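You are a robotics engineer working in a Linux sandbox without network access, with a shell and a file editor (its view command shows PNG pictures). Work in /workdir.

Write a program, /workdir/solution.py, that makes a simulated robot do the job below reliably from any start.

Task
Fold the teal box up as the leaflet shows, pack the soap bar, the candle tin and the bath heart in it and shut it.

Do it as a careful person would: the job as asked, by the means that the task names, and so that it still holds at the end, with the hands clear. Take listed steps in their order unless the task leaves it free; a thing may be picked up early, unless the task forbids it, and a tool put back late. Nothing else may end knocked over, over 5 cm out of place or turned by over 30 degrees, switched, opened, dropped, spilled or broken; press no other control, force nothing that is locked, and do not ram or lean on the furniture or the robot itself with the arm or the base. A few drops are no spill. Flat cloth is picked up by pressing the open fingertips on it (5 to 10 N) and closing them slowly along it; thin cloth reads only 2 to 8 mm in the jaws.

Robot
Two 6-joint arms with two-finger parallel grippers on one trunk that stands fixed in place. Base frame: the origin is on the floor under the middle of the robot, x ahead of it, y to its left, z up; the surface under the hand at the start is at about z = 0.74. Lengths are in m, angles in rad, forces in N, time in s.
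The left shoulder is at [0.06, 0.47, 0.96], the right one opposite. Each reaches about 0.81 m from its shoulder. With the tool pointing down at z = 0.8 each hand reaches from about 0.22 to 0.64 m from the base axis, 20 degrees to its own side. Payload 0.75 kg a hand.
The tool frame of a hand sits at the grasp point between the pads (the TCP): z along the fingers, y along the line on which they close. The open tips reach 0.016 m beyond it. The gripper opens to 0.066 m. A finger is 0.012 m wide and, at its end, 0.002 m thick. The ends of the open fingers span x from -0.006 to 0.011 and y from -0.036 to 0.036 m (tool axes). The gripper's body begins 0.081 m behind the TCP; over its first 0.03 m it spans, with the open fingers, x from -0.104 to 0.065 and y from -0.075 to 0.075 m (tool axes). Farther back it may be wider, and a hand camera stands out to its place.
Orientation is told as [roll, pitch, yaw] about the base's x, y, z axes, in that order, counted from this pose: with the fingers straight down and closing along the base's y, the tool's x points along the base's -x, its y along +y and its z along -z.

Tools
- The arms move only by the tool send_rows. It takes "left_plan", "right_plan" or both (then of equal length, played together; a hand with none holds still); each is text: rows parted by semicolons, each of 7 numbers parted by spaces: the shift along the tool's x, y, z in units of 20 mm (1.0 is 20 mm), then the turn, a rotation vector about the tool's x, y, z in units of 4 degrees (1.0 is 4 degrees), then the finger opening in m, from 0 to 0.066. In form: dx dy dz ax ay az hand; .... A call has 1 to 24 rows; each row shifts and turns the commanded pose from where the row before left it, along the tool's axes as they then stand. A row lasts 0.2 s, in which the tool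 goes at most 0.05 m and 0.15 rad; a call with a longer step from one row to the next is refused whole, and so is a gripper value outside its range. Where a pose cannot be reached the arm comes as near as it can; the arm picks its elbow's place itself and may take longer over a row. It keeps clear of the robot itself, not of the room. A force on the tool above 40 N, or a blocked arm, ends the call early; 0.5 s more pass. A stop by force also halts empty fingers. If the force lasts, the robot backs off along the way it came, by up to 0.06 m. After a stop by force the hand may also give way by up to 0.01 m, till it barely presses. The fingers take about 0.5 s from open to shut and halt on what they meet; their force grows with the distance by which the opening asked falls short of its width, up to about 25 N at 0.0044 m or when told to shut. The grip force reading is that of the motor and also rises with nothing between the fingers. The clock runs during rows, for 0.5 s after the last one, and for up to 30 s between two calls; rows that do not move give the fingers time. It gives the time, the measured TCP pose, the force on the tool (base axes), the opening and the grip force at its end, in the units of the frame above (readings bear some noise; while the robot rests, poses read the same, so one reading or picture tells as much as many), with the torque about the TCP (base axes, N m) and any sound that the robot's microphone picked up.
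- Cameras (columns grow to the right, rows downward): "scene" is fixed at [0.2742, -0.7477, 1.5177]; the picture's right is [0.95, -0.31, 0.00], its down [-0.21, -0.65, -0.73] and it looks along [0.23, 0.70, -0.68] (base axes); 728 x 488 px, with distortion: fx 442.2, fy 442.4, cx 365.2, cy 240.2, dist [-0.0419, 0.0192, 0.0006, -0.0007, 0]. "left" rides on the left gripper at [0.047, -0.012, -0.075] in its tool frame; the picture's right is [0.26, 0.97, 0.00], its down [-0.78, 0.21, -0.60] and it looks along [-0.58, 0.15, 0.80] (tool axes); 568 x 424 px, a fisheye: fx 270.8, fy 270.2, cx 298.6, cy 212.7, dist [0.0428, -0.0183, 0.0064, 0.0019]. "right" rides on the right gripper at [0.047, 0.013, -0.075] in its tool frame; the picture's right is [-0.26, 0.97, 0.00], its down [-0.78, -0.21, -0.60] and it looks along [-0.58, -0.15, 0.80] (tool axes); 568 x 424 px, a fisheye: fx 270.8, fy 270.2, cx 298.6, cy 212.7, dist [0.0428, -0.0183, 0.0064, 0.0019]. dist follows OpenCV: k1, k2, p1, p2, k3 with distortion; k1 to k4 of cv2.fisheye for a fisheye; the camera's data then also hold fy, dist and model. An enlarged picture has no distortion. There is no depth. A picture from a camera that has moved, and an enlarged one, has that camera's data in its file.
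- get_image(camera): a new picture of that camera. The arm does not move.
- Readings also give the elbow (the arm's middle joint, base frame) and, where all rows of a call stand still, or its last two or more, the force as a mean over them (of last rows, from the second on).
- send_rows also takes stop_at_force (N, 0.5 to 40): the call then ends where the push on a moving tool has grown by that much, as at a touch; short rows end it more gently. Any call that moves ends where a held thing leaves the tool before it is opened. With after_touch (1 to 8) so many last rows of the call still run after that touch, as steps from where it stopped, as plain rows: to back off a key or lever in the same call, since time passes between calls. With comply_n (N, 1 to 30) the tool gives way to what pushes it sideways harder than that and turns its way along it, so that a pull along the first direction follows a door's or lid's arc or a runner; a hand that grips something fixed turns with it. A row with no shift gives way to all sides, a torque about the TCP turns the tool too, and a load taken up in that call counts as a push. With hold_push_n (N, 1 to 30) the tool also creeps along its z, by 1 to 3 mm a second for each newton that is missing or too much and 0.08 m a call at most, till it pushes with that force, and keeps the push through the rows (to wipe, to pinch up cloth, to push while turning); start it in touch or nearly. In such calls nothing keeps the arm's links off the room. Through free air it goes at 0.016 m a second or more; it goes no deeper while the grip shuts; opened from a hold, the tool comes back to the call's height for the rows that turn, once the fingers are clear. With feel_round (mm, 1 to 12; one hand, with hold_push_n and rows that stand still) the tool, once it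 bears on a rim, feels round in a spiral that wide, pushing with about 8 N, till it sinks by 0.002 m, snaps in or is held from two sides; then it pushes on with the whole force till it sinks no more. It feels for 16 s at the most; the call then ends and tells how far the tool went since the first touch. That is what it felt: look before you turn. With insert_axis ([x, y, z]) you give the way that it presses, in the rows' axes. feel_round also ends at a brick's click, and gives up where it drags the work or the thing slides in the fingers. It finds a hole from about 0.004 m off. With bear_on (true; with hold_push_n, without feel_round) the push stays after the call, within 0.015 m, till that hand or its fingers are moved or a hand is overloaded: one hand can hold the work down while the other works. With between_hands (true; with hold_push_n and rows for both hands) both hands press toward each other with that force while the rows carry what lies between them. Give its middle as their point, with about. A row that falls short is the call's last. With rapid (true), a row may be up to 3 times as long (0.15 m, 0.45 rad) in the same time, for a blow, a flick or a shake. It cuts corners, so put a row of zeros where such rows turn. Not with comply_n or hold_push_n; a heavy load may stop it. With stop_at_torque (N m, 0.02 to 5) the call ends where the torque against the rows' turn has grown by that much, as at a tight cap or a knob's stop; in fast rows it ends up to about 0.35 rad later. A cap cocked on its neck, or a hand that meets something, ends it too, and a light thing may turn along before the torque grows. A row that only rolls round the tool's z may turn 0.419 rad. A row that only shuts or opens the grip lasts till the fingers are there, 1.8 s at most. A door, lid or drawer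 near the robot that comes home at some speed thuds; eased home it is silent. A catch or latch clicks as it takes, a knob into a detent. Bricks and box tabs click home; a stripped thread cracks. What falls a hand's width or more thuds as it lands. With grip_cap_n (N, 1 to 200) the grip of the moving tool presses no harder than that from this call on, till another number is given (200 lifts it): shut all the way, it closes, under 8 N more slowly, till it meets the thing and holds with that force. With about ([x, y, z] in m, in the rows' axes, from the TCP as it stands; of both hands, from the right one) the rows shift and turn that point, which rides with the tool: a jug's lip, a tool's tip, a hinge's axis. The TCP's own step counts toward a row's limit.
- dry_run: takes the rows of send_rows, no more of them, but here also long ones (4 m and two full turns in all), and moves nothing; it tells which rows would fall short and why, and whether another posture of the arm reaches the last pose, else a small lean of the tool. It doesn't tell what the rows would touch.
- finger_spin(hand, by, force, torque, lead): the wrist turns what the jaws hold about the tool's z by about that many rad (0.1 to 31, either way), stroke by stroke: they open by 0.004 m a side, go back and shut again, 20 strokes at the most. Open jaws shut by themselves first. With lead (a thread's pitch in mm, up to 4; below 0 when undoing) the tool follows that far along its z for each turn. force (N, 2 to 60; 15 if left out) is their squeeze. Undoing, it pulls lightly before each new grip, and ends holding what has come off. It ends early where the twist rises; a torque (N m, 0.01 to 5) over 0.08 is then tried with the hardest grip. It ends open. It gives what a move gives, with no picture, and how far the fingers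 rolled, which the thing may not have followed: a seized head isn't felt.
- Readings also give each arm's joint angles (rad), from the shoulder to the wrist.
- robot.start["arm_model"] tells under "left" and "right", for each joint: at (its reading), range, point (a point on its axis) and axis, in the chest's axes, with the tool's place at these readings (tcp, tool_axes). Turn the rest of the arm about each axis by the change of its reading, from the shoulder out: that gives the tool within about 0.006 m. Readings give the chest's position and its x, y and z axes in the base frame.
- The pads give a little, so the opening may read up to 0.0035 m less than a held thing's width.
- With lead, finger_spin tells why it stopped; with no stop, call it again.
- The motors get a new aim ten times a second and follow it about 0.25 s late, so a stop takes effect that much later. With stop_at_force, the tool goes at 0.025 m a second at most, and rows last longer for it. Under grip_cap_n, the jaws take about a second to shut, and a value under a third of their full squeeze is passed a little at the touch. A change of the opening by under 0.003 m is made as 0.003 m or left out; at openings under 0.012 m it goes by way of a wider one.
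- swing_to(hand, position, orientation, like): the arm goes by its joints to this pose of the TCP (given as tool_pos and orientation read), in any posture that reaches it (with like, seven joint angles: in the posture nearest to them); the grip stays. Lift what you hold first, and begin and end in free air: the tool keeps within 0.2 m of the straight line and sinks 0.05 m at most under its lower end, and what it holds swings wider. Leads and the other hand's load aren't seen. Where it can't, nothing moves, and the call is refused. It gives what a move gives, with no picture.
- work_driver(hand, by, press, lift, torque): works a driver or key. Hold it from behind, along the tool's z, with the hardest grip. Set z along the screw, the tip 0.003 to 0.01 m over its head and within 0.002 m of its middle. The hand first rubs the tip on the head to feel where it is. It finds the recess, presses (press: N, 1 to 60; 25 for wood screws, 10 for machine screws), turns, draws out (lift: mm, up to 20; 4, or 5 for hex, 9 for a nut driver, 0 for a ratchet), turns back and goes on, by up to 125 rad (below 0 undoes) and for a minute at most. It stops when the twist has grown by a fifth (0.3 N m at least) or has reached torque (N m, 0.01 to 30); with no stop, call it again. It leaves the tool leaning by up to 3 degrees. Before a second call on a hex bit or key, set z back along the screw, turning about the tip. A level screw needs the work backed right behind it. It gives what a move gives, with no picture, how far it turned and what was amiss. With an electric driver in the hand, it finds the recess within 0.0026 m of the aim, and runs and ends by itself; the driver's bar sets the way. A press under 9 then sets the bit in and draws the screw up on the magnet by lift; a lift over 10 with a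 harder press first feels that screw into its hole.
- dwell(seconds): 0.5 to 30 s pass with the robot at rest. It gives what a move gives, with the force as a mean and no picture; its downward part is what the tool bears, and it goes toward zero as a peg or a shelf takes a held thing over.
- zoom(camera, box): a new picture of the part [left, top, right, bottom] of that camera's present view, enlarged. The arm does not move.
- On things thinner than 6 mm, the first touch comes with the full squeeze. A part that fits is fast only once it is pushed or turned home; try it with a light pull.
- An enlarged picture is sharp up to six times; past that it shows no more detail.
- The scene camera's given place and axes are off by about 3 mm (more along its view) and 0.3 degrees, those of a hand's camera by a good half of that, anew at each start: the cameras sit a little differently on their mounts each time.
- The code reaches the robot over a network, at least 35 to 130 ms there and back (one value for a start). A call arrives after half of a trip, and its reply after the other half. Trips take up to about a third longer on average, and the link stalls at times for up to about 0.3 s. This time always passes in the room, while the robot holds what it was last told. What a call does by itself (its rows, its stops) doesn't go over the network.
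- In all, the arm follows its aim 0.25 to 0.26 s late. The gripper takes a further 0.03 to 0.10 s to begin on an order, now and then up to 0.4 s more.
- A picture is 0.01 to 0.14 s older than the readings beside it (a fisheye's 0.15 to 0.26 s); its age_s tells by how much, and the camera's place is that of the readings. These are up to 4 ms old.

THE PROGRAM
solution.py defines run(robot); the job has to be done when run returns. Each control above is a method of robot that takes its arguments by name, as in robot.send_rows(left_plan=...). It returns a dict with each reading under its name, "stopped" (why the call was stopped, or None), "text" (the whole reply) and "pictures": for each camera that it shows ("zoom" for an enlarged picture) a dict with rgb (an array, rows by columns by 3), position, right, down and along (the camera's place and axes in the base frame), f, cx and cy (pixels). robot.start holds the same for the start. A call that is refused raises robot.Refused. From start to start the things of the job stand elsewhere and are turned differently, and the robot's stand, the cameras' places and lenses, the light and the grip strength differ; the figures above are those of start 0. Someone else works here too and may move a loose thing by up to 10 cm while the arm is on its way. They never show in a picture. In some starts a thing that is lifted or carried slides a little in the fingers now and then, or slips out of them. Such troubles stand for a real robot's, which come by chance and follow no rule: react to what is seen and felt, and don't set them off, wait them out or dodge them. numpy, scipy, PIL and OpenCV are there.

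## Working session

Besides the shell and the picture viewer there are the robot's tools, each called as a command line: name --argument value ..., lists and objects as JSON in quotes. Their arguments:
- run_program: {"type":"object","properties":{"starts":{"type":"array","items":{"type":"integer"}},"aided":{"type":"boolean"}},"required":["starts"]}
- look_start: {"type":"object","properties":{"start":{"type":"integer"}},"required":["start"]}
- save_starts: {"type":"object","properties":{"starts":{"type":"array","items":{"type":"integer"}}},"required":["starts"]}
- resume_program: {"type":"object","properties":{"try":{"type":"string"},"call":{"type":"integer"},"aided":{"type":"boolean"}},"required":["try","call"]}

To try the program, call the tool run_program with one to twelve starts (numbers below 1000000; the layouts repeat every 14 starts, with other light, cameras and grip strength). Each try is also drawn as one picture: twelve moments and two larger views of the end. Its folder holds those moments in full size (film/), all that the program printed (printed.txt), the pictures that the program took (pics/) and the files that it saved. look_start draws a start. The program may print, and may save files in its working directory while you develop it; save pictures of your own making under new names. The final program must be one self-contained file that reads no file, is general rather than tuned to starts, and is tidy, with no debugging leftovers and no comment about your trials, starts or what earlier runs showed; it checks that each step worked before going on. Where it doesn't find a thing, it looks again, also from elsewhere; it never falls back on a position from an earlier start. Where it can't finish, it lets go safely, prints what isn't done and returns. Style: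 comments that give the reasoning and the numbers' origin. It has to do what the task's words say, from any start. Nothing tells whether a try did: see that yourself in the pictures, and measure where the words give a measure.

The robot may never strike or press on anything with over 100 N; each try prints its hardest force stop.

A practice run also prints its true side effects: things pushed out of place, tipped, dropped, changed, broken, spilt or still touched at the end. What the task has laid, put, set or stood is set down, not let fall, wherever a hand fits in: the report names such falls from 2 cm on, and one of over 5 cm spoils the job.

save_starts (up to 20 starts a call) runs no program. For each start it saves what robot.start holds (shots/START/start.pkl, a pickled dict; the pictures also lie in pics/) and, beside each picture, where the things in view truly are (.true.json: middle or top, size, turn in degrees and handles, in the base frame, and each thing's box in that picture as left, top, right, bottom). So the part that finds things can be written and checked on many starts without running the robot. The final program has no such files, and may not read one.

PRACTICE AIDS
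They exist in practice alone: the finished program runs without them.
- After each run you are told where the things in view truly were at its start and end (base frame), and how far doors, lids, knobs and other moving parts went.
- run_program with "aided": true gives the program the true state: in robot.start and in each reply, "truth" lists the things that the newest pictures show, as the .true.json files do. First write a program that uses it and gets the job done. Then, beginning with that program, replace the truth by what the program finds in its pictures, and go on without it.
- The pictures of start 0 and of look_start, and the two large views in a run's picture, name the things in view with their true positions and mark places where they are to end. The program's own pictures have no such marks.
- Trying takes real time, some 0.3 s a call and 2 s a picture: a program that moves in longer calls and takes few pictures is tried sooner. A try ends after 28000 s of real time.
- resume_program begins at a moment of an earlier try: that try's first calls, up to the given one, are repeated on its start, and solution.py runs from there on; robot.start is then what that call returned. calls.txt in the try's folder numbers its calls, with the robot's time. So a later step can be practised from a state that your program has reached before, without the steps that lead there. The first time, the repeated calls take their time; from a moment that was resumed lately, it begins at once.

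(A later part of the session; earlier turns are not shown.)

```bash
cd /workdir && wc -l new/*.py && cat new/f_job.py
```

```text
   255 new/a_geometry.py
   202 new/b_motion.py
   526 new/c_vision.py
   288 new/d_planning.py
   157 new/d_watching.py
   674 new/e_hands.py
   223 new/f_job.py
  2325 total
# ---------------------------------------------------------------- the job

INWARD = {'R': -1, 'L': 1}     # along u, from each side of the box


class Place(NamedTuple):
    """Where the box has to lie for a step."""
    station: float = PUSHED_OUT
    v: float = 0               # the part of it that counts
    inward: float = 0.03       # how much nearer to the robot that may be than at the station
    slack: float = 0.03        # and how far off otherwise


class Step(NamedTuple):
    name: str
    place: Place
    done: object
    action: object
    will_do: object = None     # a lesser result that is accepted when trying again does not help


class Job(Hands):
    def __init__(self, rig):
        super().__init__(rig)
        self.finished = []
        self.count = Counter()

    # ------------------------------------------------------------ making room

    def clear_away(self, name, boxes):
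        """Set a gift down at the nearest free spot that an upright hand reaches."""
        found = self.gifts[name]
        base = shoulder('left' if found.point[1] > 0 else 'right')
        spots = [spot for spot in GRID[::8, ::8].reshape(-1, 3) if 0.22 < np.linalg.norm((spot - base)[:2]) < 0.56]
        spots.sort(key=lambda spot: np.linalg.norm(spot - found.point))
        for room in (0.04, 0.025, 0.015):
            for spot in spots:
                if self.is_free(name, spot, room) and not self.in_the_way(name, spot, boxes, room / 2):
                    return self.carry(name, spot)
        raise Stuck(f'there is no free spot for the {name}')

    def preparation(self, step):
        """What has to be done before a step can be, if anything."""
        if len(self.gifts) < len(GIFTS):
            return self.find_gifts,
        station, v, inward, slack = step.place
        goal = self.stations[station]
        goal[2] = self.box.pose[2] + wrap(goal[2] - self.box.pose[2])
        outward = np.clip(self.from_leaflet(self.box.placed(goal).corners()).min() - 0.01, 0.01, slack)
        x, y, _ = self.box.at('floor', 0, v) - self.box.placed(goal).at('floor', 0, v)
        shift = not (-inward < x < outward and abs(y) < 1.5 * slack and abs(goal[2] - self.box.pose[2]) < 6 * slack)
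        if not step.name.startswith('pack'):
            boxes = [self.box.placed(pose) for pose in np.linspace(self.box.pose, goal, 4 if shift else 1)]
            boxes.append(self.box.placed(goal))
            for name in GIFTS:
                if name not in self.packed and self.in_the_way(name, self.gifts[name].point, boxes):
                    return self.clear_away, name, boxes
        if shift:
            return (self.shift_tray if self.locked else self.slide), goal
        return None

    # ------------------------------------------------------------ the steps

    def lies_flat(self, name):
        # From above, a few degrees are hard to tell from fifteen, so there the jaws' feeling counts too.
        return self.lifted[name] < 3 and self.box[name] < (12 if self.lifted[name] else 40)

    def fold_side(self, side, pry_at):
        name, rest = 'side' + side, 93
        if self.lies_flat(name):
            self.pry(self.lid_hand, name, pry_at)
        else:
            # A crease keeps about 0.6 of its fold, so one that has come out short is taken that much further.
            more = (rest - self.box[name]) / 0.6 if self.box[name] > rest - 30 else 0
            spots = [('floor', 45 * INWARD[side], v) for v in (-20, -50)]
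            self.sweep(name, [20, 40], spots, min(142 + more, 150), rest)

    def fold_front(self):
        if sum(self.box[name] for name in FRONT) < (7 if self.lifted['top'] else 40):
            self.pry(self.front_hand, 'top', [0], roll=44)
        elif self.front_stands() and self.pressed < self.rolled:
            self.press_wall()
        else:
            self.roll_front()

    def front_stands(self):
        """Loose, the creases spring back by far more than these bounds; but friction may hold them for a while."""
        return self.box['front'] > 80 and self.box['top'] + self.box['inner'] > 125

    def front_locked(self, clicked):
        if clicked and self.front_stands():
            self.locked, self.box = True, self.box.folded(LOCKED)
        return self.locked

    def fold_back(self):
        if self.box.lid_angle < 8 and self.lies_flat('flap'):
            self.pry(self.lid_hand, 'flap', [0, 30, -30])
        else:
            self.raise_back()

    def fold_wing(self, side):
        # Coming in a little from the side, the fingers keep off the flap.
        name, leans = 'wing' + side, INWARD[side] * np.array([20, 25, 15, 10])
        if self.box[name] < 50:
            self.bend(name, (-110 * INWARD[side], 279), leans, 135, 72, 2)
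        else:
            self.squeeze(name, leans, 168 if self.count['fold the ' + name] < 3 else 175)

    def fold_flap(self):
        # It is bent no more than it must be, as only its spring against the front wall holds the lid.
        more = min(15, (64 - self.box['flap']) / 0.6) if self.box['flap'] > 34 else 0
        self.bend('flap', (0, 335), sorted(LEANS, key=abs), 123 + more, 64, 0.5)

    def spot(self, name):
        u, v = GIFTS[name].spot
        return self.box.at('floor', u * self.near, v, 1.5)

    def pack(self, name):
        if self.in_tray(name):     # but not in its place; there may be no room for the jaws round it
            self.drag(name, self.spot(name))
        else:
            self.carry(name, self.spot(name), self.box.axes('floor')[:, 0 if GIFTS[name].across else 1])

    def is_packed(self, name, spare=0):
        if name in self.gifts:
            spot, (low, high) = self.box.local(self.gifts[name].point), np.reshape(GIFTS[name].bounds, (2, 2)).T
            if (np.abs(spot * [self.near, 1] - (low + high) / 2) < (high - low) / 2 + spare).all():
                self.packed[name] = spot
        return name in self.packed

    def steps(self):
        """The leaflet's steps in its order: side walls, ears, front wall, back wall, wings and flap, lid."""
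        def crease(name, place, least, *action):
            return Step('fold the ' + name, place, lambda: self.box[name] >= least, partial(*action),
                        lambda: self.box[name] >= least - 12)

        near, far = ('R', 'L')[::self.near]
        roomy, by_lid = Place(inward=0.045, slack=0.045), Place(v=240, inward=0.04, slack=0.045)
        # Prying a panel on the robot's side takes the gripper's body to within 2 cm of the base plate.
        steps = [crease('side' + far, Place(DRAWN_IN, 60, slack=0.014), 85, self.fold_side, far, [60, 40, 75]),
                 crease('side' + near, Place(v=60, inward=0.006), 85, self.fold_side, near, [20, 50, 75])]
        for name in (end + side for end in ('back ear', 'front ear') for side in (far, near)):
            steps.append(crease(name, Place(), 78, self.fold_ear, name))
        steps.append(Step('roll the front wall', Place(), lambda: self.front_locked(self.rig.clicks), self.fold_front,
                          lambda: self.front_locked(self.pressed >= 3)))
        steps.append(Step('raise the back wall', Place(v=240, slack=0.035), lambda: self.box.lid_angle > 32,
                          self.fold_back, lambda: self.box.lid_angle > 22))
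        # A wing has to stay about square, or it lands on the side wall.
        steps += [crease('wing' + side, by_lid, 86, self.fold_wing, side) for side in (far, near)]
        steps.append(crease('flap', by_lid, 48, self.fold_flap))
        steps += [Step('pack the ' + name, roomy, partial(self.is_packed, name), partial(self.pack, name),
                       partial(self.is_packed, name, 6)) for name in GIFTS]
        # Back wall and lid add up to 180 degrees when shut, and the flap stays in the box down to 168.
        steps.append(Step('shut the lid', roomy, lambda: self.box.lid_angle > 176.5,
                          lambda: self.press_home() if self.box.lid_angle > 168 else self.shut(),
                          lambda: self.box.lid_angle > 173))
        return steps

    def back_off(self, ahead=0.):
        """Drop every push, let go of the card and draw the hands back along their fingers."""
        loose = {hand: arm.tool().opened(min(OPEN, arm.width + 0.01) if arm.width > 0.001 else 0)
                 for hand, arm in self.arms.items()}
        self.rig.move(loose, rest=2, learn=False, cap=FULL)
        low = {hand: pose.moved(-pose.R[:, 2] * 0.06 + [ahead, 0, 0.02]) for hand, pose in loose.items()
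               if pose.p[2] < 0.98}
        if low:
            self.rig.move(low, learn=False)

    def attempt(self, action, *arguments):
        """Do one operation and look at what came of it."""
        # A hand that the robot's guard holds at the base plate gets clear only by going ahead.
        for action, arguments in [(action, arguments)] + [(self.back_off, [x]) for x in (0, 0.04, -0.03, 0.08)]:
            try:
                action(*arguments)
                self.alarms *= action == self.back_off
                return self.look()
            except Trouble as trouble:
                print(f'Backing off: {trouble}.')
                self.wary += 0.006 * ('out of reach' in str(trouble))
        raise Stuck('the hands cannot get clear')

    def work(self):
        start = self.rig.robot.start['pictures']
        views = [View(name, start[name], self.arms.get(name)) for name in ('scene', *HANDS)]
        for _ in range(3):
            if self.lid_hand is None:
                self.attempt(self.calibrate, views)
                views = []
        if self.lid_hand is None:
            raise Stuck('the flat blank was not found')
        self.carry_on()

    def carry_on(self):
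        steps = self.steps()
        while len(self.finished) < len(steps):
            step = steps[len(self.finished)]
            if self.locked and self.box['front'] < 70:     # taken for locked without a click, it has sprung open
                self.locked = False
                del self.finished[self.finished.index('roll the front wall'):]
            elif step.done() or self.count[step.name] >= 4 and step.will_do and step.will_do():
                self.finished.append(step.name)
                self.wary = 0.
            else:
                first = self.preparation(step)
                self.count[(step.name, 'preparing') if first else step.name] += 1
                if max(self.count[step.name], self.count[step.name, 'preparing']) > 12:
                    raise Stuck(f'could not {step.name}')
                self.attempt(*(first or [step.action]))


def run(robot):
    job = Job(Rig(robot))
    try:
        job.work()
        print('The box is folded, packed and shut.')
    except Stuck as reason:
        print(f'Giving up: {reason}.')
        try:
            job.back_off()
            job.park()
        except Trouble as trouble:
            print(f'The hands stay where they are: {trouble}.')
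        print('Not done:', ', '.join(step.name for step in job.steps()[len(job.finished):]))
```

```bash
cd /workdir && cat runs/085_start208/log.txt | cut -c1-260 | tail -90
```

```text
#81 fold the sideL slide [350.  15. 180.]
  look #91 176s (371,4,176.0) w0.000
#91 fold the sideL slide [350.  15. 180.]
  look #101 198s (358,14,178.2) w0.000
#101 fold the sideL 
  look #113 220s (357,13,177.3) w0.000 sL 11
#113 fold the sideL 
  look #128 260s (349,11,174.0) w0.000 sL 85 feL -12 beL -11
#128 fold the sideL slide [350.  15. 180.]
  look #138 284s (350,19,177.6) w0.000
#138 fold the sideR slide [385.  15. 180.]
  look #148 306s (381,13,179.2) w0.000
#148 fold the sideR 
  look #160 327s (387,17,178.9) w0.000 sR 16
#160 fold the sideR 
  look #176 369s (386,20,179.7) w0.001 sR 90 feR -26 beR -27
#176 fold the back earL 
  look #191 406s (379,19,180.8) w0.001 beL 96
#191 fold the back earR 
  look #206 444s (383,19,179.8) w0.000 beR 98
#206 fold the front earL 
  look #221 480s (374,17,180.3) w0.001 feL 88
#221 fold the front earR 
  look #236 518s (381,15,180.4) w0.001 feR 95
#236 roll the front wall fold_front
  look #249 547s (383,12,180.2) w0.002 top 6 inner 9
#249 roll the front wall fold_front
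   plan roll_front:1702 l other_arm=0.04
  look #293 652s (382,10,179.1) w0.000 front 92 top 81 inner 94
#293 roll the front wall fold_front
  look #301 669s (374,20,178.9) w0.000 front 91 top 86 inner 86
#301 raise the back wall fold_back
  look #314 695s (376,24,179.2) w0.000 flap 20
#314 raise the back wall fold_back
  look #332 738s (375,27,179.4) w0.000 back 39 lid 6 flap 18
#332 fold the wingL 
  look #349 777s (373,29,179.6) w0.001 flap 2 wL 74
#349 fold the wingL 
  look #366 816s (370,30,179.4) w0.000 wL 92
#366 fold the wingR 
  look #384 858s (369,32,179.5) w0.002 flap -4 wR 74
#384 fold the wingR 
   #387 wrongness 0.041 approach:1422
PRINT #387 Backing off: the box is not where it was.
  look #392 876s (374,46,178.0) w0.000
#392 fold the wingR clear_away bath heart
  look #410 899s (374,45,177.9) w0.000 soap(600,298) candle(487,-537) bath(293,345)
#410 fold the wingR 
   route approach:1420 lack 4.8 legs 2
   #413 wrongness 0.097 approach:1422
PRINT #413 Backing off: the box is not where it was.
  look #418 915s (374,48,177.6) w0.000 back 27
#418 fold the wingR 
   route approach:1420 lack 4.3 legs 2
   #421 wrongness 0.068 approach:1422
PRINT #421 Backing off: the box is not where it was.
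  look #426 931s (377,54,176.4) w0.000
#426 fold the flap 
  look #444 972s (376,55,176.7) w0.000 flap 62
#444 pack the soap bar 
  look #467 1011s (376,55,176.8) w0.000 candle(487,-537) bath(293,345) soap(398,30)
#467 pack the candle tin 
  look #488 1042s (376,55,176.7) w0.000 bath(293,345) soap(398,30) candle(339,37)
#488 pack the bath heart 
PRINT #497 Backing off: stopped in row 6 (left hand): the held thing left the tool; the commanded pose is now the measured one.
  look #502 1061s (376,55,176.7) w0.000 soap(398,29) candle(339,37) bath(325,266)
#502 pack the bath heart 
  look #521 1082s (376,55,176.8) w0.000 soap(398,30) candle(339,37) bath(357,92)
#521 shut the lid 
PRINT #529 Backing off: something is in the way of the lid.
  look #534 1104s (384,61,178.9) w0.003 back 49 lid 8
#534 shut the lid 
PRINT #542 Backing off: something is in the way of the lid.
  look #547 1128s (389,64,180.2) w0.002 back 49 lid 12 soap(412,40) candle(353,44) bath(368,99)
#547 shut the lid 
PRINT #555 Backing off: something is in the way of the lid.
  look #560 1151s (395,68,180.8) w0.002 back 51 lid 10
#560 shut the lid 
PRINT #568 Backing off: something is in the way of the lid.
  look #573 1174s (397,71,182.3) w0.001 back 53 lid 8 soap(422,48) candle(362,49) bath(375,106)
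#573 shut the lid 
PRINT #581 Backing off: something is in the way of the lid.
  look #586 1198s (403,75,184.0) w0.002 back 50 lid 12
#586 shut the lid 
PRINT #594 Backing off: something is in the way of the lid.
  look #599 1222s (406,77,185.1) w0.001 back 49 lid 16 wR 60 soap(431,55) candle(372,54) bath(382,111)
#599 shut the lid 
  look #628 1288s (403,80,185.7) w0.002 back 92 lid 86 flap 88 wR -1
PRINT #628 The box is folded, packed and shut.
end #628 1288 s {('fold the sideL', 'preparing'): 7, 'roll the front wall': 3, 'fold the wingR': 4, 'shut the lid': 7}
```

```bash
cd /workdir && cat new/e_hands.py
```

```text
# ---------------------------------------------------------------- what the hands do

HOLD = 22                      # N on the box, enough to keep it still against a fold
GENTLE, FULL = 12, 200         # grip limits: for a single board or a gift, and none
GRIP_HEIGHT = 0.004            # of the fingertips over a gift's underside
FRONT = ('front', 'top', 'inner')


class Hands(Watcher):
    """The single operations. Each says in `expected` what it should do to the creases, for the next look to check."""

    def __init__(self, rig):
        super().__init__(rig)
        self.pried = Counter()      # tries at each panel
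        self.lifted = Counter()     # since it was last swept: 1 for each pry that slipped, 3 for one that held
        self.slid = None            # goal, start and aim of the last slide
        self.rolled = 0             # how often the front wall has been rolled
        self.pressed = 0            # and after which of those times it was last pressed

    def let_up(self, *hands):
        """Straight up from where the hands truly are, so that a push does not turn into a drag."""
        self.rig.move({hand: self.arms[hand].tool().opened(self.arms[hand].goal().gap).above(0.08) for hand in hands},
                      speed=0.2, learn=False)

    # ------------------------------------------------------------ holding and sliding

    def holding(self, spot, R, force=HOLD, box=None):
        point = (box or self.box).at(*spot, 1.5) + UP * corner_drop(R)
        return tip_at(point, R).pushing(point, -UP * force)

    def holds(self, hand, spots):
        """Options for pressing shut fingers on one of some spots, the first being the best."""
        return [Option(dislike + 0.1 * k, [self.holding(spot, R)], (spot, R))
                for k, spot in enumerate(spots) for dislike, R in finger_ways(hand, self.box.at(*spot))]

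    def slide(self, goal):
        """A fingertip on the floor and one on the lid: rubber grips card better than card grips the table."""
        start, weights = self.box.pose, np.square([1, 1, 0.12])     # the fingertips are 0.12 m from their middle
        aim = goal
        if self.slid and np.allclose(self.slid[0], goal):
            # The fingertips slip a little. Aim beyond the goal as much as the last slide fell short, within bounds.
            done, tried = start - self.slid[1], self.slid[2] - self.slid[1]
            share = np.clip(done * weights @ tried / (tried * weights @ tried + 1e-9), 0.4, 1)
            aim = goal + np.clip((goal - start) * (1 / share - 1), [-0.025, -0.025, -0.15], [0.012, 0.025, 0.15])
        boxes = [self.box.placed(pose) for pose in np.linspace(start, aim, 5)]
        hands = self.front_hand, self.lid_hand
        spots = ([('floor', u, v) for u in (0, -40, 40) for v in (-30, 20)],
                 [('lid', u, v) for u in (0, -40, 40) for v in (200, 260)] + [('back', -65 * self.near, 120)])
        options = [[Option(x.dislike, [self.holding(*x.choice, 0, box) for box in boxes[::4]], x.choice)
                    for x in self.holds(hand, places)] for hand, places in zip(hands, spots)]
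        paths = {hand: [self.holding(*choice, 8, box) for box in boxes]
                 for hand, choice in zip(hands, self.best_pair(hands[0], *options, touch=PANELS, helper_touch=PANELS))}
        self.approach({hand: path[0].above(0.07) for hand, path in paths.items()})
        self.rig.move({hand: path[0].above(0.003) for hand, path in paths.items()})
        self.rig.move({hand: path[0] for hand, path in paths.items()})
        self.box, self.slid = self.box.placed(goal), (goal.copy(), start, aim)
        # The table drags with about 2.5 N a hand, which would leave the soft arms a centimetre behind.
        self.rig.move({hand: [pose.pushing(pose.p, 2.5 * unit(path[-1].p - path[0].p)) for pose in path[1:]]
                       for hand, path in paths.items()}, speed=0.05, rest=1)
        self.let_up(*hands)

    def shift_tray(self, goal):
        """Once the front wall is locked, it makes a handle."""
        hand, boxes = self.front_hand, [self.box.placed(pose) for pose in np.linspace(self.box.pose, goal, 3)]
        options = []
        for u, lean, flip in itertools.product((0, 45, -45), LEANS, (1, -1)):
            path = [tip_at(box.at('floor', u, -88, 33), closing(box.axes('floor')[:, 1], lean, flip), 0.04)
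                    for box in boxes]
            options.append(Option(abs(lean) / 60, path, path))
        path = self.best(hand, options, touch=PANELS)
        self.approach({hand: path[0].above(0.07)})
        self.rig.move({hand: path[0]})
        self.rig.move({hand: path[0].opened(0)}, rest=4, cap=GENTLE)
        self.move_packed(boxes[-1])
        self.rig.move({hand: [pose.opened(0) for pose in path]}, speed=0.05, rest=1, learn=False)
        self.rig.move({hand: path[-1]}, rest=2, learn=False)
        self.let_up(hand)

    # ------------------------------------------------------------ flat panels

    def pry(self, hand, name, places, roll=36):
        """Lift the edge of a flat panel, under which no finger fits.

        One finger presses on the board just inside the crease, the other closes on the panel's cut edge; rolling the
        hand about the first finger then levers the panel up, and it stays at about 15 degrees.
        """
        depth = depth_of(name) + (depth_of('inner') - 0.003 if name == 'top' else 0)     # the tabs do not count
        span = min(depth + 0.011, 0.060)
        wide, tight = min(OPEN, span + 0.008), span - 0.008
        # The outer finger has to be lower by the board's thickness, or 3 degrees. The hand's true tilt is known to
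        # about a degree, so further tries vary it.
        tilt = (3, 3, 2, 3.7)[self.pried[name] % 4]

        def pose(choice, angle, height, gap, inner=0, outer=0):
            along, lean, flip = choice
            crease, out, _ = self.box.crease(name, along)
            c, s = cos_sin(angle - tilt)
            inward = -out * c - UP * s
            R = closing(inward, lean, flip)
            point = np.r_[crease[:2], TABLE + 2 * HALF + height + corner_drop(R, -inward)] + out * (depth - span)
            return tip_at(point, R, gap, -inward).pushing(point, -UP * inner).pushing(point - inward * gap, -UP * outer)

        options = [Option(dislike, [pose(way, angle, 0, wide) for angle in (0, roll / 2, roll)], way)
                   for dislike, way in grip_ways(places, 20)]
        choice = self.best(hand, options, touch=(name, 'inner'), avoid=[self.arms[other(hand)].goal()])
        self.approach({hand: pose(choice, 0, 0.07, wide)})
        self.expected = {'top': 2, 'inner': 13} if name == 'top' else {name: 15}
        # Each short call lets the arm learn its sag, as the finger has to meet an edge only 3 mm high.
        for height in (0.006, 0.003, 0.002):
            self.rig.move({hand: pose(choice, 0, height, wide)})
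        self.pried[name] += 1
        self.rig.move({hand: pose(choice, 0, 0, wide, 19, 3)}, speed=0.02)
        # The fingertip's very end grips poorly, so squeeze as hard as the friction under the other finger allows.
        self.rig.move({hand: pose(choice, 0, 0, span, 23, 3).opened(tight)}, rest=4, cap=18)
        width = self.arms[hand].width
        self.rig.move({hand: [pose(choice, x, 0, width - 0.002 * x / roll, 25).opened(tight)
                              for x in np.linspace(3, roll, 8)]}, spin=0.25, rest=2)
        # Jaws that have closed in have slipped off the edge. That leaves a few degrees, from which a second go holds.
        self.lifted[name] += 1 if self.arms[hand].width < width - 0.0055 else 3
        width = self.arms[hand].width
        release = [pose(choice, roll, 0, width, 8).opened(tight), pose(choice, roll, 0.002, width + 0.003, 3),
                   pose(choice, roll, 0.02, wide), pose(choice, roll, 0.07, wide)]
        self.rig.move({hand: release}, speed=0.2, learn=False)

    def sweeping(self, name, choice, angles):
        """The pad of the outer finger behind a side wall at each of these angles, the jaws open."""
        along, lean, flip = choice
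        crease, out, up = self.box.crease(name, along)
        R, depth, path = closing(out, lean, flip, -up), depth_of(name), []
        for angle in angles:
            c, s = cos_sin(angle)
            radial, behind = out * c + up * s, out * s - up * c
            if angle < 90:      # the panel's edge rides on the pad
                edge = crease + radial * depth + behind * HALF
                point = edge - up * min(0.013 - 0.004 * angle / 90, edge[2] - TABLE - 0.002 - corner_drop(R))
            else:               # the fingertip rides on the panel
                point = crease + radial * (depth - 0.009) + behind * HALF - up * corner_drop(R) * c
            # Towards the end the wall needs more force, as it carries its ears down on to the blank.
            force = np.interp(angle, [110, 142, 158], [5, 11, 20])
            # At first it is friction that lifts the edge, for which the pad has to press on it.
            path.append(tip_at(point, R, OPEN, -out)
                        .pushing(point, -behind * force - out * np.interp(angle, [20, 50], [5, 0])))
        return path

    def sweep(self, name, places, spots, peak, rest):
        """Fold a pried side wall over to `peak`, from where it springs back to about `rest`."""
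        hand, helper, start = self.lid_hand, self.front_hand, self.box[name] if self.box[name] > 40 else 13
        crease, out, _ = self.box.crease(name)
        options = [Option(dislike, self.sweeping(name, way, [5, 70, 110, peak]), way)
                   for dislike, way in grip_ways(places, 60)]
        choice, held = self.best_pair(hand, options, self.holds(helper, spots), self.box.folded({name: 90}), (name,))
        path, hold = self.sweeping(name, choice, np.r_[start:peak - 5:12, peak]), self.holding(*held)
        first = path[0].slack().moved(out * 0.008)
        self.approach({hand: first.above(0.06), helper: hold.above(0.07)})
        self.expected, self.lifted[name] = {name: rest}, 0
        self.rig.move({hand: first, helper: hold.above(0.003)})
        self.rig.move({hand: first, helper: hold})
        self.rig.move({hand: path}, speed=0.06, rest=2)
        self.expected.update({end + name[-1]: -40 for end in ('front ear', 'back ear')})
        # The ears resist, so go by the angle that the finger has truly reached.
        for more in range(3, 19, 3):
            offset, force = self.arms[hand].tip(-out) - crease, np.linalg.norm(self.arms[hand].force)
            if np.degrees(np.arctan2(offset[2], offset @ out)) > peak + 6 or force > 28:
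                break
            self.rig.move({hand: self.sweeping(name, choice, [peak + more])}, speed=0.03, rest=1)
        self.rig.wait(4)     # held for a while, a crease keeps about 8 degrees more
        back = [pose.slack() for pose in self.sweeping(name, choice, [peak - 15, 120, 100, 80])]
        clear = back[-1].moved(out * 0.012)
        self.rig.move({hand: back + [clear, clear.above(0.04)]}, learn=False)
        self.let_up(helper)

    def fold_ear(self, name):
        """Shut fingers circle the ear's crease, while the other hand pinches the side wall and presses it down."""
        hand = self.front_hand if 'front' in name else self.lid_hand
        helper, side, end = other(hand), 'side' + name[-1], -1 if 'front' in name else 1
        crease, out, inward = self.box.folded({side: 90}).crease(name)
        start, peak = self.box[name] - 35, 160 if self.box[name] > 55 else 149

        def arc(R, angles):
            path = []
            for angle in angles:
                c, s = cos_sin(angle)
                point = crease + UP * 0.02 + 0.042 * (out * c + inward * s)
                force = (inward * c - out * s) * 6 * np.clip(angle / 70, 0, 1)
                path.append(Pose(point - R[:, 0] * TIP_X, R).pushing(point, force))
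            return path

        def brace(along, lean, flip):
            point, across, _ = self.box.crease(side, along)
            R = closing(across, lean, flip)
            point = point + UP * (HALF + corner_drop(R))
            return tip_at(point, R).pushing(point, -UP * HOLD)

        options = [Option(dislike, arc(R, np.linspace(start, peak, 5)), R)
                   for dislike, R in finger_ways(hand, crease, (0, 10, 20, 30))]
        braces = [(abs(lean) / 80 + 0.15 * k, brace(-end * along, lean, flip))
                  for k, along in enumerate((10, 30, 50)) for lean in LEANS for flip in (1, -1)]
        R, hold = self.best_pair(hand, options, [Option(dislike, [x.opened(0.034)], x) for dislike, x in braces],
                                 None, (name, side), (side,))
        path, astride = arc(R, np.linspace(start, peak, 14)), hold.opened(0.034).above(0.004)
        self.approach({hand: path[0].above(0.04), helper: astride.above(0.07)})
        self.expected = {name: 92}
        self.rig.move({hand: path[0], helper: astride})
        self.rig.move({helper: hold.above(0.003)}, rest=2, cap=15)
        self.rig.move({helper: hold})
        self.rig.move({hand: path}, speed=0.07, rest=4)
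        back = [pose.slack() for pose in arc(R, (peak - 24, 95, 60))]
        self.rig.move({hand: back + [back[-1].above(0.05)]}, speed=0.12, learn=False)
        self.rig.move({helper: astride}, learn=False, cap=FULL)
        self.let_up(helper)

    # ------------------------------------------------------------ the double front wall

    def ploughing(self, choice, steps, slope=35):
        """The outer finger, sloped like a wedge, at (mm out from the front crease, mm high, push)."""
        along, _, flip = choice
        crease, out, _ = self.box.crease('front', along)
        c, s = cos_sin(slope)
        inward = -out * c + UP * s
        R = closing(inward, 0, flip)
        points = [(crease + out * far / 1000 + UP * (high / 1000 - HALF + corner_drop(R, inward)), push)
                  for far, high, push in steps]
        return [tip_at(point, R, OPEN, inward).pushing(point, -out * push) for point, push in points]

    def rolling(self, choice, angles):
        """The inner finger turns the inner wall over by these angles, while the outer one backs the front wall."""
        along, lean, flip = choice
        crease, out, _ = self.box.crease('front', along)
        path = []
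        for angle in angles:
            turned = max(angle, 20)
            (c, s), (c2, s2) = cos_sin(turned), cos_sin(turned / 2)
            # Of two creases only 7 mm apart the weaker would take the whole fold. Pushed close by them, the first
            # has much the longer lever, and folds until it meets the ears; then the second follows.
            lever = np.interp(angle, [30, 120, 150, 180], [0.010, 0.018, 0.034, 0.044])
            point = (crease + UP * depth_of('front') + depth_of('top') * (UP * c2 - out * s2)
                     + lever * (UP * c - out * s) + HALF * (out * c + UP * s))
            # The raised wall has sprung back by half, so the finger starts well outside.
< truncated lines 239-424 >
...    (crease, out, up), (c, s) = self.box.crease(name, 46), cos_sin(angle / 2)
        R = closing(out * c + up * s, *choice, -self.box.axes('lid')[:, 1])
        return tip_at(crease + (0.028 * s - 0.006) * (up * c - out * s), R, 2 * (0.028 * c + HALF * s))

    def squeeze(self, name, leans, peak):
        """Fold a standing wing on between the jaws, further than it can go with a finger inside it."""
        paths = [[self.squeezing(name, way, angle) for angle in np.linspace(self.box[name] - 25, peak, 10)]
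                 for way in itertools.product(leans, (1, -1))]
        # The jaws come in a little low, as the lid's height is known only to some mm.
        low = -self.box.axes('lid')[:, 2] * 0.008
        path = self.reach_in(name, [[path[0].moved(low)] + path for path in paths], {name: 95})
        self.rig.move({self.lid_hand: path}, speed=0.03, spin=0.3, cap=FULL, learn=False)
        self.rig.wait(1)
        self.rig.move({self.lid_hand: path[::-1]}, speed=0.06, learn=False)
        self.draw_out(path[0])

    def behind_lid(self, choice, steps, force=2):
        """A fingertip on the outside of the back wall or the lid, at each (back wall's angle, lid's angle, v)."""
        path = []
        for back, lid, v in steps:
            box, name = self.box.folded(back=back, lid=lid), 'lid' if v > 142.6 else 'back'
            normal, lean = box.axes(name)[:, 2], np.interp(back + lid, [110, 180], [58, 40])
            R = pointing(choice[0], lean, choice[1])
            point = box.at(name, 0, v, -1.5) - normal * 0.0052 * abs(normal @ R[:, 0])
            path.append(tip_at(point, R).pushing(point, normal * force))
        return path

    def push_lid(self, steps, rolls):
        """Push back wall and lid through these steps, with the other hand clamping the front wall."""
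        hand, helper = self.lid_hand, self.front_hand
        ahead = self.box.crease('front')[1]
        ways = [(aside, (compass(ahead) + aside, roll)) for aside in range(-30, 31, 15) for roll in rolls]
        choice = self.best(hand, [Option(abs(aside) / 100, self.behind_lid(way, steps), way) for aside, way in ways],
                           Box(self.box.pose))
        path, clamp = self.behind_lid(choice, steps), self.clamping(18, self.box.folded(back=90, lid=62))
        away = path[0].moved(-ahead * 0.06)
        self.approach({hand: away.above(0.06 if away.p[2] < TABLE + 0.1 else 0), helper: clamp.above(0.06)})
        self.expected = {'back': 36, 'lid': 7}
        self.rig.move({hand: away, helper: clamp.above(0.006)})
        self.rig.move({helper: clamp}, rest=1)
        for first in range(0, len(path), 3):
            self.rig.move({hand: path[first:first + 3]})
            if self.arms[hand].lag() > 0.018:
                raise Trouble('something is in the way of the lid')
        return choice, clamp

    def astride(self, flip, lid, flap, depth, gap=0.052):
        """One fingertip on the lid, the other on the flap, `depth` mm from its crease."""
        box = self.box.folded(back=90, lid=lid, flap=flap)
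        on_flap, along_lid = box.at('flap', 0, 315.6 + depth, -1.5), -box.axes('lid')[:, 1]
        to_lid = box.at('lid', 0, 315.6, -1.5) - on_flap
        to_lid -= along_lid * (to_lid @ along_lid)
        line = unit(to_lid + along_lid * np.sqrt(gap ** 2 - to_lid @ to_lid))
        push = box.axes('flap')[:, 2] * 3 * (flap > 80)
        return tip_at(on_flap, closing(line, 0, flip), gap, line).pushing(on_flap, push)

    def shut(self):
        """Bring the lid down and tuck the flap in, which then holds it by springing against the front wall.

        The flap clears that wall only when bent past 100 degrees. Pushing it so would open the back wall, so the lid
        hand backs that while the other takes the lid's front corner between its jaws.
        """
        hand, helper = self.lid_hand, self.front_hand
        ahead, flap = self.box.crease('front')[1], self.box['flap']
        steps = [(62, flap - 25, 33, 0.062), (68, flap - 10, 33, 0.056), (70, flap, 33), (70, max(85, flap), 33),
                 (71, 106, 32), (75, 106, 28), (80, 104, 22)]
        # Under a low lid the hand fits only at its end; later the finger slides in, to make room for the other.
        pushes = [(*x, np.interp(sum(x), [112, 145], [298, 215])) for x in self.rising(self.box.lid_angle - 5, 150)]
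        lid = self.box['lid']
        if lid > 28:
            # A lid that has been down before would put its wings on the ears, unless the back wall is pushed up first.
            pushes = [(back, lid, 135) for back in np.linspace(self.box['back'] - 12, 90, 6)]
            pushes += np.linspace((90, lid, 148), (90, 60, 215), 6).tolist()
        choice, clamp = self.push_lid(pushes, (90, -90))
        self.box = self.box.folded(back=90, lid=58)
        self.expected = {'back': 88, 'lid': 92, 'flap': 88}
        self.rig.move({helper: [clamp.above(0.012), clamp.moved(UP * 0.04 + ahead * 0.07)]}, learn=False)
        flip = self.best(helper, [Option(0, [self.astride(flip, *step) for step in steps], flip) for flip in (1, -1)],
                         touch=PANELS)
        path = [self.astride(flip, *step) for step in steps]
        self.travel({helper: path[0].above(0.035)})
        self.rig.move({helper: path[0]}, speed=0.05)
        backstop = self.behind_lid(choice, [(90, 52, 130)])[0]
        self.rig.move({hand: [self.arms[hand].goal().moved(UP * 0.015 - ahead * 0.02),
                              backstop.moved(UP * 0.045 - ahead * 0.03), backstop.moved(-ahead * 0.015)]}, learn=False)
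        self.rig.move({hand: backstop}, speed=0.04, rest=1)
        for part in (path[1:3], path[3:5], path[5:6], path[6:]):
            self.rig.move({helper: part}, speed=0.04, rest=3)
        self.press_home(np.sign(path[0].R[:, 1] @ -ahead))
        self.rig.move({hand: backstop.moved(-ahead * 0.03)}, learn=False)

    def level(self, flip, height=0., force=0):
        """With one fingertip on the front wall's top, the other cannot press the lid in deeper than level."""
        ahead, wall = self.box.crease('front')[1], self.box.at('floor', 0, -87, 53)
        pose = tip_at(wall + UP * height, closing(-ahead, 0, flip), 0.052, -ahead)
        return pose.pushing(wall - ahead * 0.052, -UP * force)

    def press_home(self, flip=None):
        """Press the lid level, and hold it there while its creases settle."""
        hand = self.front_hand
        if flip is None:
            flip = self.best(hand, [Option(0, [self.level(flip)], flip) for flip in (1, -1)], touch=PANELS)
            self.approach({hand: self.level(flip, 0.07)})
            self.rig.move({hand: self.level(flip, 0.035)})
        self.expected = {'back': 88, 'lid': 92, 'flap': 88}
        self.rig.move({hand: self.level(flip, 0.005, 4)}, speed=0.04, rest=3)
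        if self.arms[hand].lag() < 0.015:     # or else something is in the way, which more force would only crush
            self.rig.move({hand: self.level(flip, 0, 15)}, speed=0.04, rest=3)
            self.rig.wait(12)
        self.box = self.box.folded(self.expected)
        # A lid that does not hold springs up, so the hand leaves it away from the hinge.
        tool, ahead = self.arms[hand].tool(), self.box.crease('front')[1]
        self.rig.move({hand: [tool.above(0.025), tool.moved((UP + ahead) * 0.07)]}, speed=0.15, learn=False)

    # ------------------------------------------------------------ the gifts

    def plan_carry(self, name, found, place, line, hands=HANDS):
        """Cost, hand and poses to take a gift and to put it at a place, there closing along `line` if one is given."""
        gift, plans = GIFTS[name], []

        def grip(point, along, lean, flip, gap):
            R = closing(along, lean, flip)
            return tip_at(point + UP * (GRIP_HEIGHT + corner_drop(R)), R, gap)

        hands = [hand for hand in hands if found.point[1] * SIGN[hand] > -0.1] or hands
        for hand, taken, lean, flip in itertools.product(hands, found.lines, range(-24, 25, 8), (1, -1)):
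            for laid in [taken] if line is None else [line, -line]:
                take = grip(found.point, taken, lean, flip, OPEN)
                put = grip(place, laid, lean, flip, gift.width + 0.008)
                # Once over the gift, the hand had better not turn round.
                dislike = abs(lean) / 60 + 0.3 * take.apart(self.arms[hand].goal())[1] * self.hovers(hand, found.point)
                plans.append((self.cost(hand, Option(dislike, [take, put], None), touch=(name,),
                                        avoid=[self.arms[other(hand)].goal()]), hand, take, put))
        return min(plans, key=lambda plan: plan[0])

    def hovers(self, hand, point):
        return np.linalg.norm(self.arms[hand].goal().p - point) < 0.17

    def sight(self, hand, name, pose):
        """Look at a gift from over a pose. Gives the view, and whether the gift lay where it was believed to."""
        self.travel({hand: pose.opened(OPEN).above(TABLE + 0.11 - pose.p[2])})
        view, believed = self.picture(hand), self.gifts.pop(name).point
        seen = find_gift(view, name, believed)
        if seen is None:
            raise Trouble(f'the {name} is not where it was')
        self.gifts[name] = seen
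        return view, np.linalg.norm(seen.point - believed) < 0.015

    def better_spot(self, name, place, line, cost):
        """A spot close by to which a gift can be slid, and from which it is much easier to carry; or None."""
        found, half = self.gifts[name], GIFTS[name].width / 2
        for far in (0.04, 0.07, 0.1):
            ways = [found.point + far * np.r_[cos_sin(angle), 0] for angle in range(0, 360, 30)]
            plans = [(self.plan_carry(name, found._replace(point=spot), place, line)[0], spot) for spot in ways
                     if self.is_free(name, spot, half - GIFTS[name].radius)
                     and self.from_gifts((spot + found.point) / 2, (name,)) > half]
            lowest, spot = min(plans, key=lambda plan: plan[0], default=(cost, None))
            if lowest < min(cost - 1, 1 + 20 * far):
                return spot
        return None

    def in_tray(self, name):
        return np.abs(self.box.local(self.gifts[name].point)).max() < 85

    def drag(self, name, spot):
        """Slide a gift with a fingertip on its top, which reaches further than jaws that have to be square to it."""
        start = np.r_[self.gifts[name].point[:2], spot[2]]
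        hand = 'left' if start[1] > 0 else 'right'

        def path(R):
            tops = np.linspace(start, spot, 4) + UP * (GIFTS[name].height + corner_drop(R))
            return [tip_at(top, R).pushing(top, -UP * 5) for top in tops]

        # Close by the base plate the fingers have to lean back towards the robot.
        ways = finger_ways(hand, spot, range(-30, 51, 10))
        if self.in_tray(name):     # the camera, on the tool's x, sees a gift by a wall only from the inside
            ways = [(dislike + 0.8 * (1 - R[:, 0] @ unit(spot - start)), R) for dislike, R in ways]
        R = self.best(hand, [Option(dislike, path(R)[::3], R) for dislike, R in ways], touch=(name,))
        if self.sight(hand, name, path(R)[0])[1]:
            start[:2] = self.gifts[name].point[:2]
            self.rig.move({hand: path(R)[0].above(0.03)}, rest=2)
            self.rig.move({hand: path(R)[0].above(0.003)})
            self.rig.move({hand: path(R)[:1] + path(R)}, speed=0.04, rest=1)
            self.let_up(hand)
            self.gifts[name] = find_gift(self.picture(hand), name, spot) or self.gifts[name]._replace(point=spot)

    def grips(self, hand, name):
        return self.arms[hand].width > 0.7 * GIFTS[name].width and self.arms[hand].squeeze > 3

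    def carry(self, name, place, line=None):
        cost, hand, take, put = self.plan_carry(name, self.gifts[name], place, line)
        spot = self.better_spot(name, place, line, cost) if cost > 1.8 else None
        if spot is not None:
            return self.drag(name, spot)
        arm = self.arms[hand]
        for _ in range(4):
            view, still = self.sight(hand, name, take)
            if line is not None:
                self.check_box(view, 0.014)
            cost, _, take, put = self.plan_carry(name, self.gifts[name], place, line, [hand])
            if still:
                break
        self.travel({hand: take.above(0.07)})
        self.rig.move({hand: take.above(0.033)})
        # Only a little way at first, so that a finger that lands on the gift does not press hard.
        for height, allowed in ((GIFTS[name].height - 0.013, 0.005), (0, 0.008)):
            self.rig.move({hand: take.above(height)}, speed=0.06, learn=False)
            if arm.tool().p[2] > take.p[2] + height + allowed:
                raise Trouble(f'a finger came down on the {name}')
        self.rig.move({hand: take.opened(0)}, rest=6, cap=GENTLE, learn=False)
        if not self.grips(hand, name):
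            raise Trouble(f'the jaws missed the {name}')
        del self.gifts[name]
        try:
            self.set_down(hand, name, put, line is not None)
        except Trouble:
            if self.grips(hand, name):
                self.set_down(hand, name, take, False)
            raise
        # The picture has the last word, as a gift may have slid in the fingers.
        self.gifts[name] = find_gift(self.picture(hand), name, place) or Find(place, [put.R[:, 1]], 1.)

    def set_down(self, hand, name, put, check_box):
        """Bring the held gift to a pose, just over the height of the walls, lower it until it stands and let go."""
        def check():
            if not self.grips(hand, name):
                raise Trouble(f'the {name} slipped out of the fingers')

        arm, put = self.arms[hand], put.opened(0)
        self.rig.move({hand: arm.goal().above(max(0, put.p[2] + 0.075 - arm.goal().p[2]))}, learn=False, carrying=True)
        check()
        self.travel({hand: put.above(0.075)}, GIFTS[name].radius)
        check()
        if check_box:
            view = self.picture(hand)
            view.hide(arm.tip(), GIFTS[name])
            self.check_box(view, 0.014)
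            # The gift may have slid in the fingers, so look for it as if it stood on the table.
            foot = np.r_[arm.tip()[:2], TABLE]
            view.camera = view.camera.above(TABLE + GRIP_HEIGHT + corner_drop(put.R) - arm.tip()[2])
            seen = find_gift(view, name, foot)
            if seen and np.linalg.norm(seen.point - foot) < 0.025:
                put = put.moved((foot - seen.point) / 2)     # half, since a gift that has only tipped looks shifted too
                self.rig.move({hand: put.above(0.07)}, carrying=True)
        self.rig.move({hand: put.above(0.01)}, carrying=True)
        self.rig.move({hand: put.above(0.001)}, speed=0.03, rest=1, learn=False, carrying=True)
        check()
        self.rig.move({hand: put.opened(arm.width + 0.008)}, rest=2, cap=FULL, learn=False)
        self.let_up(hand)
```

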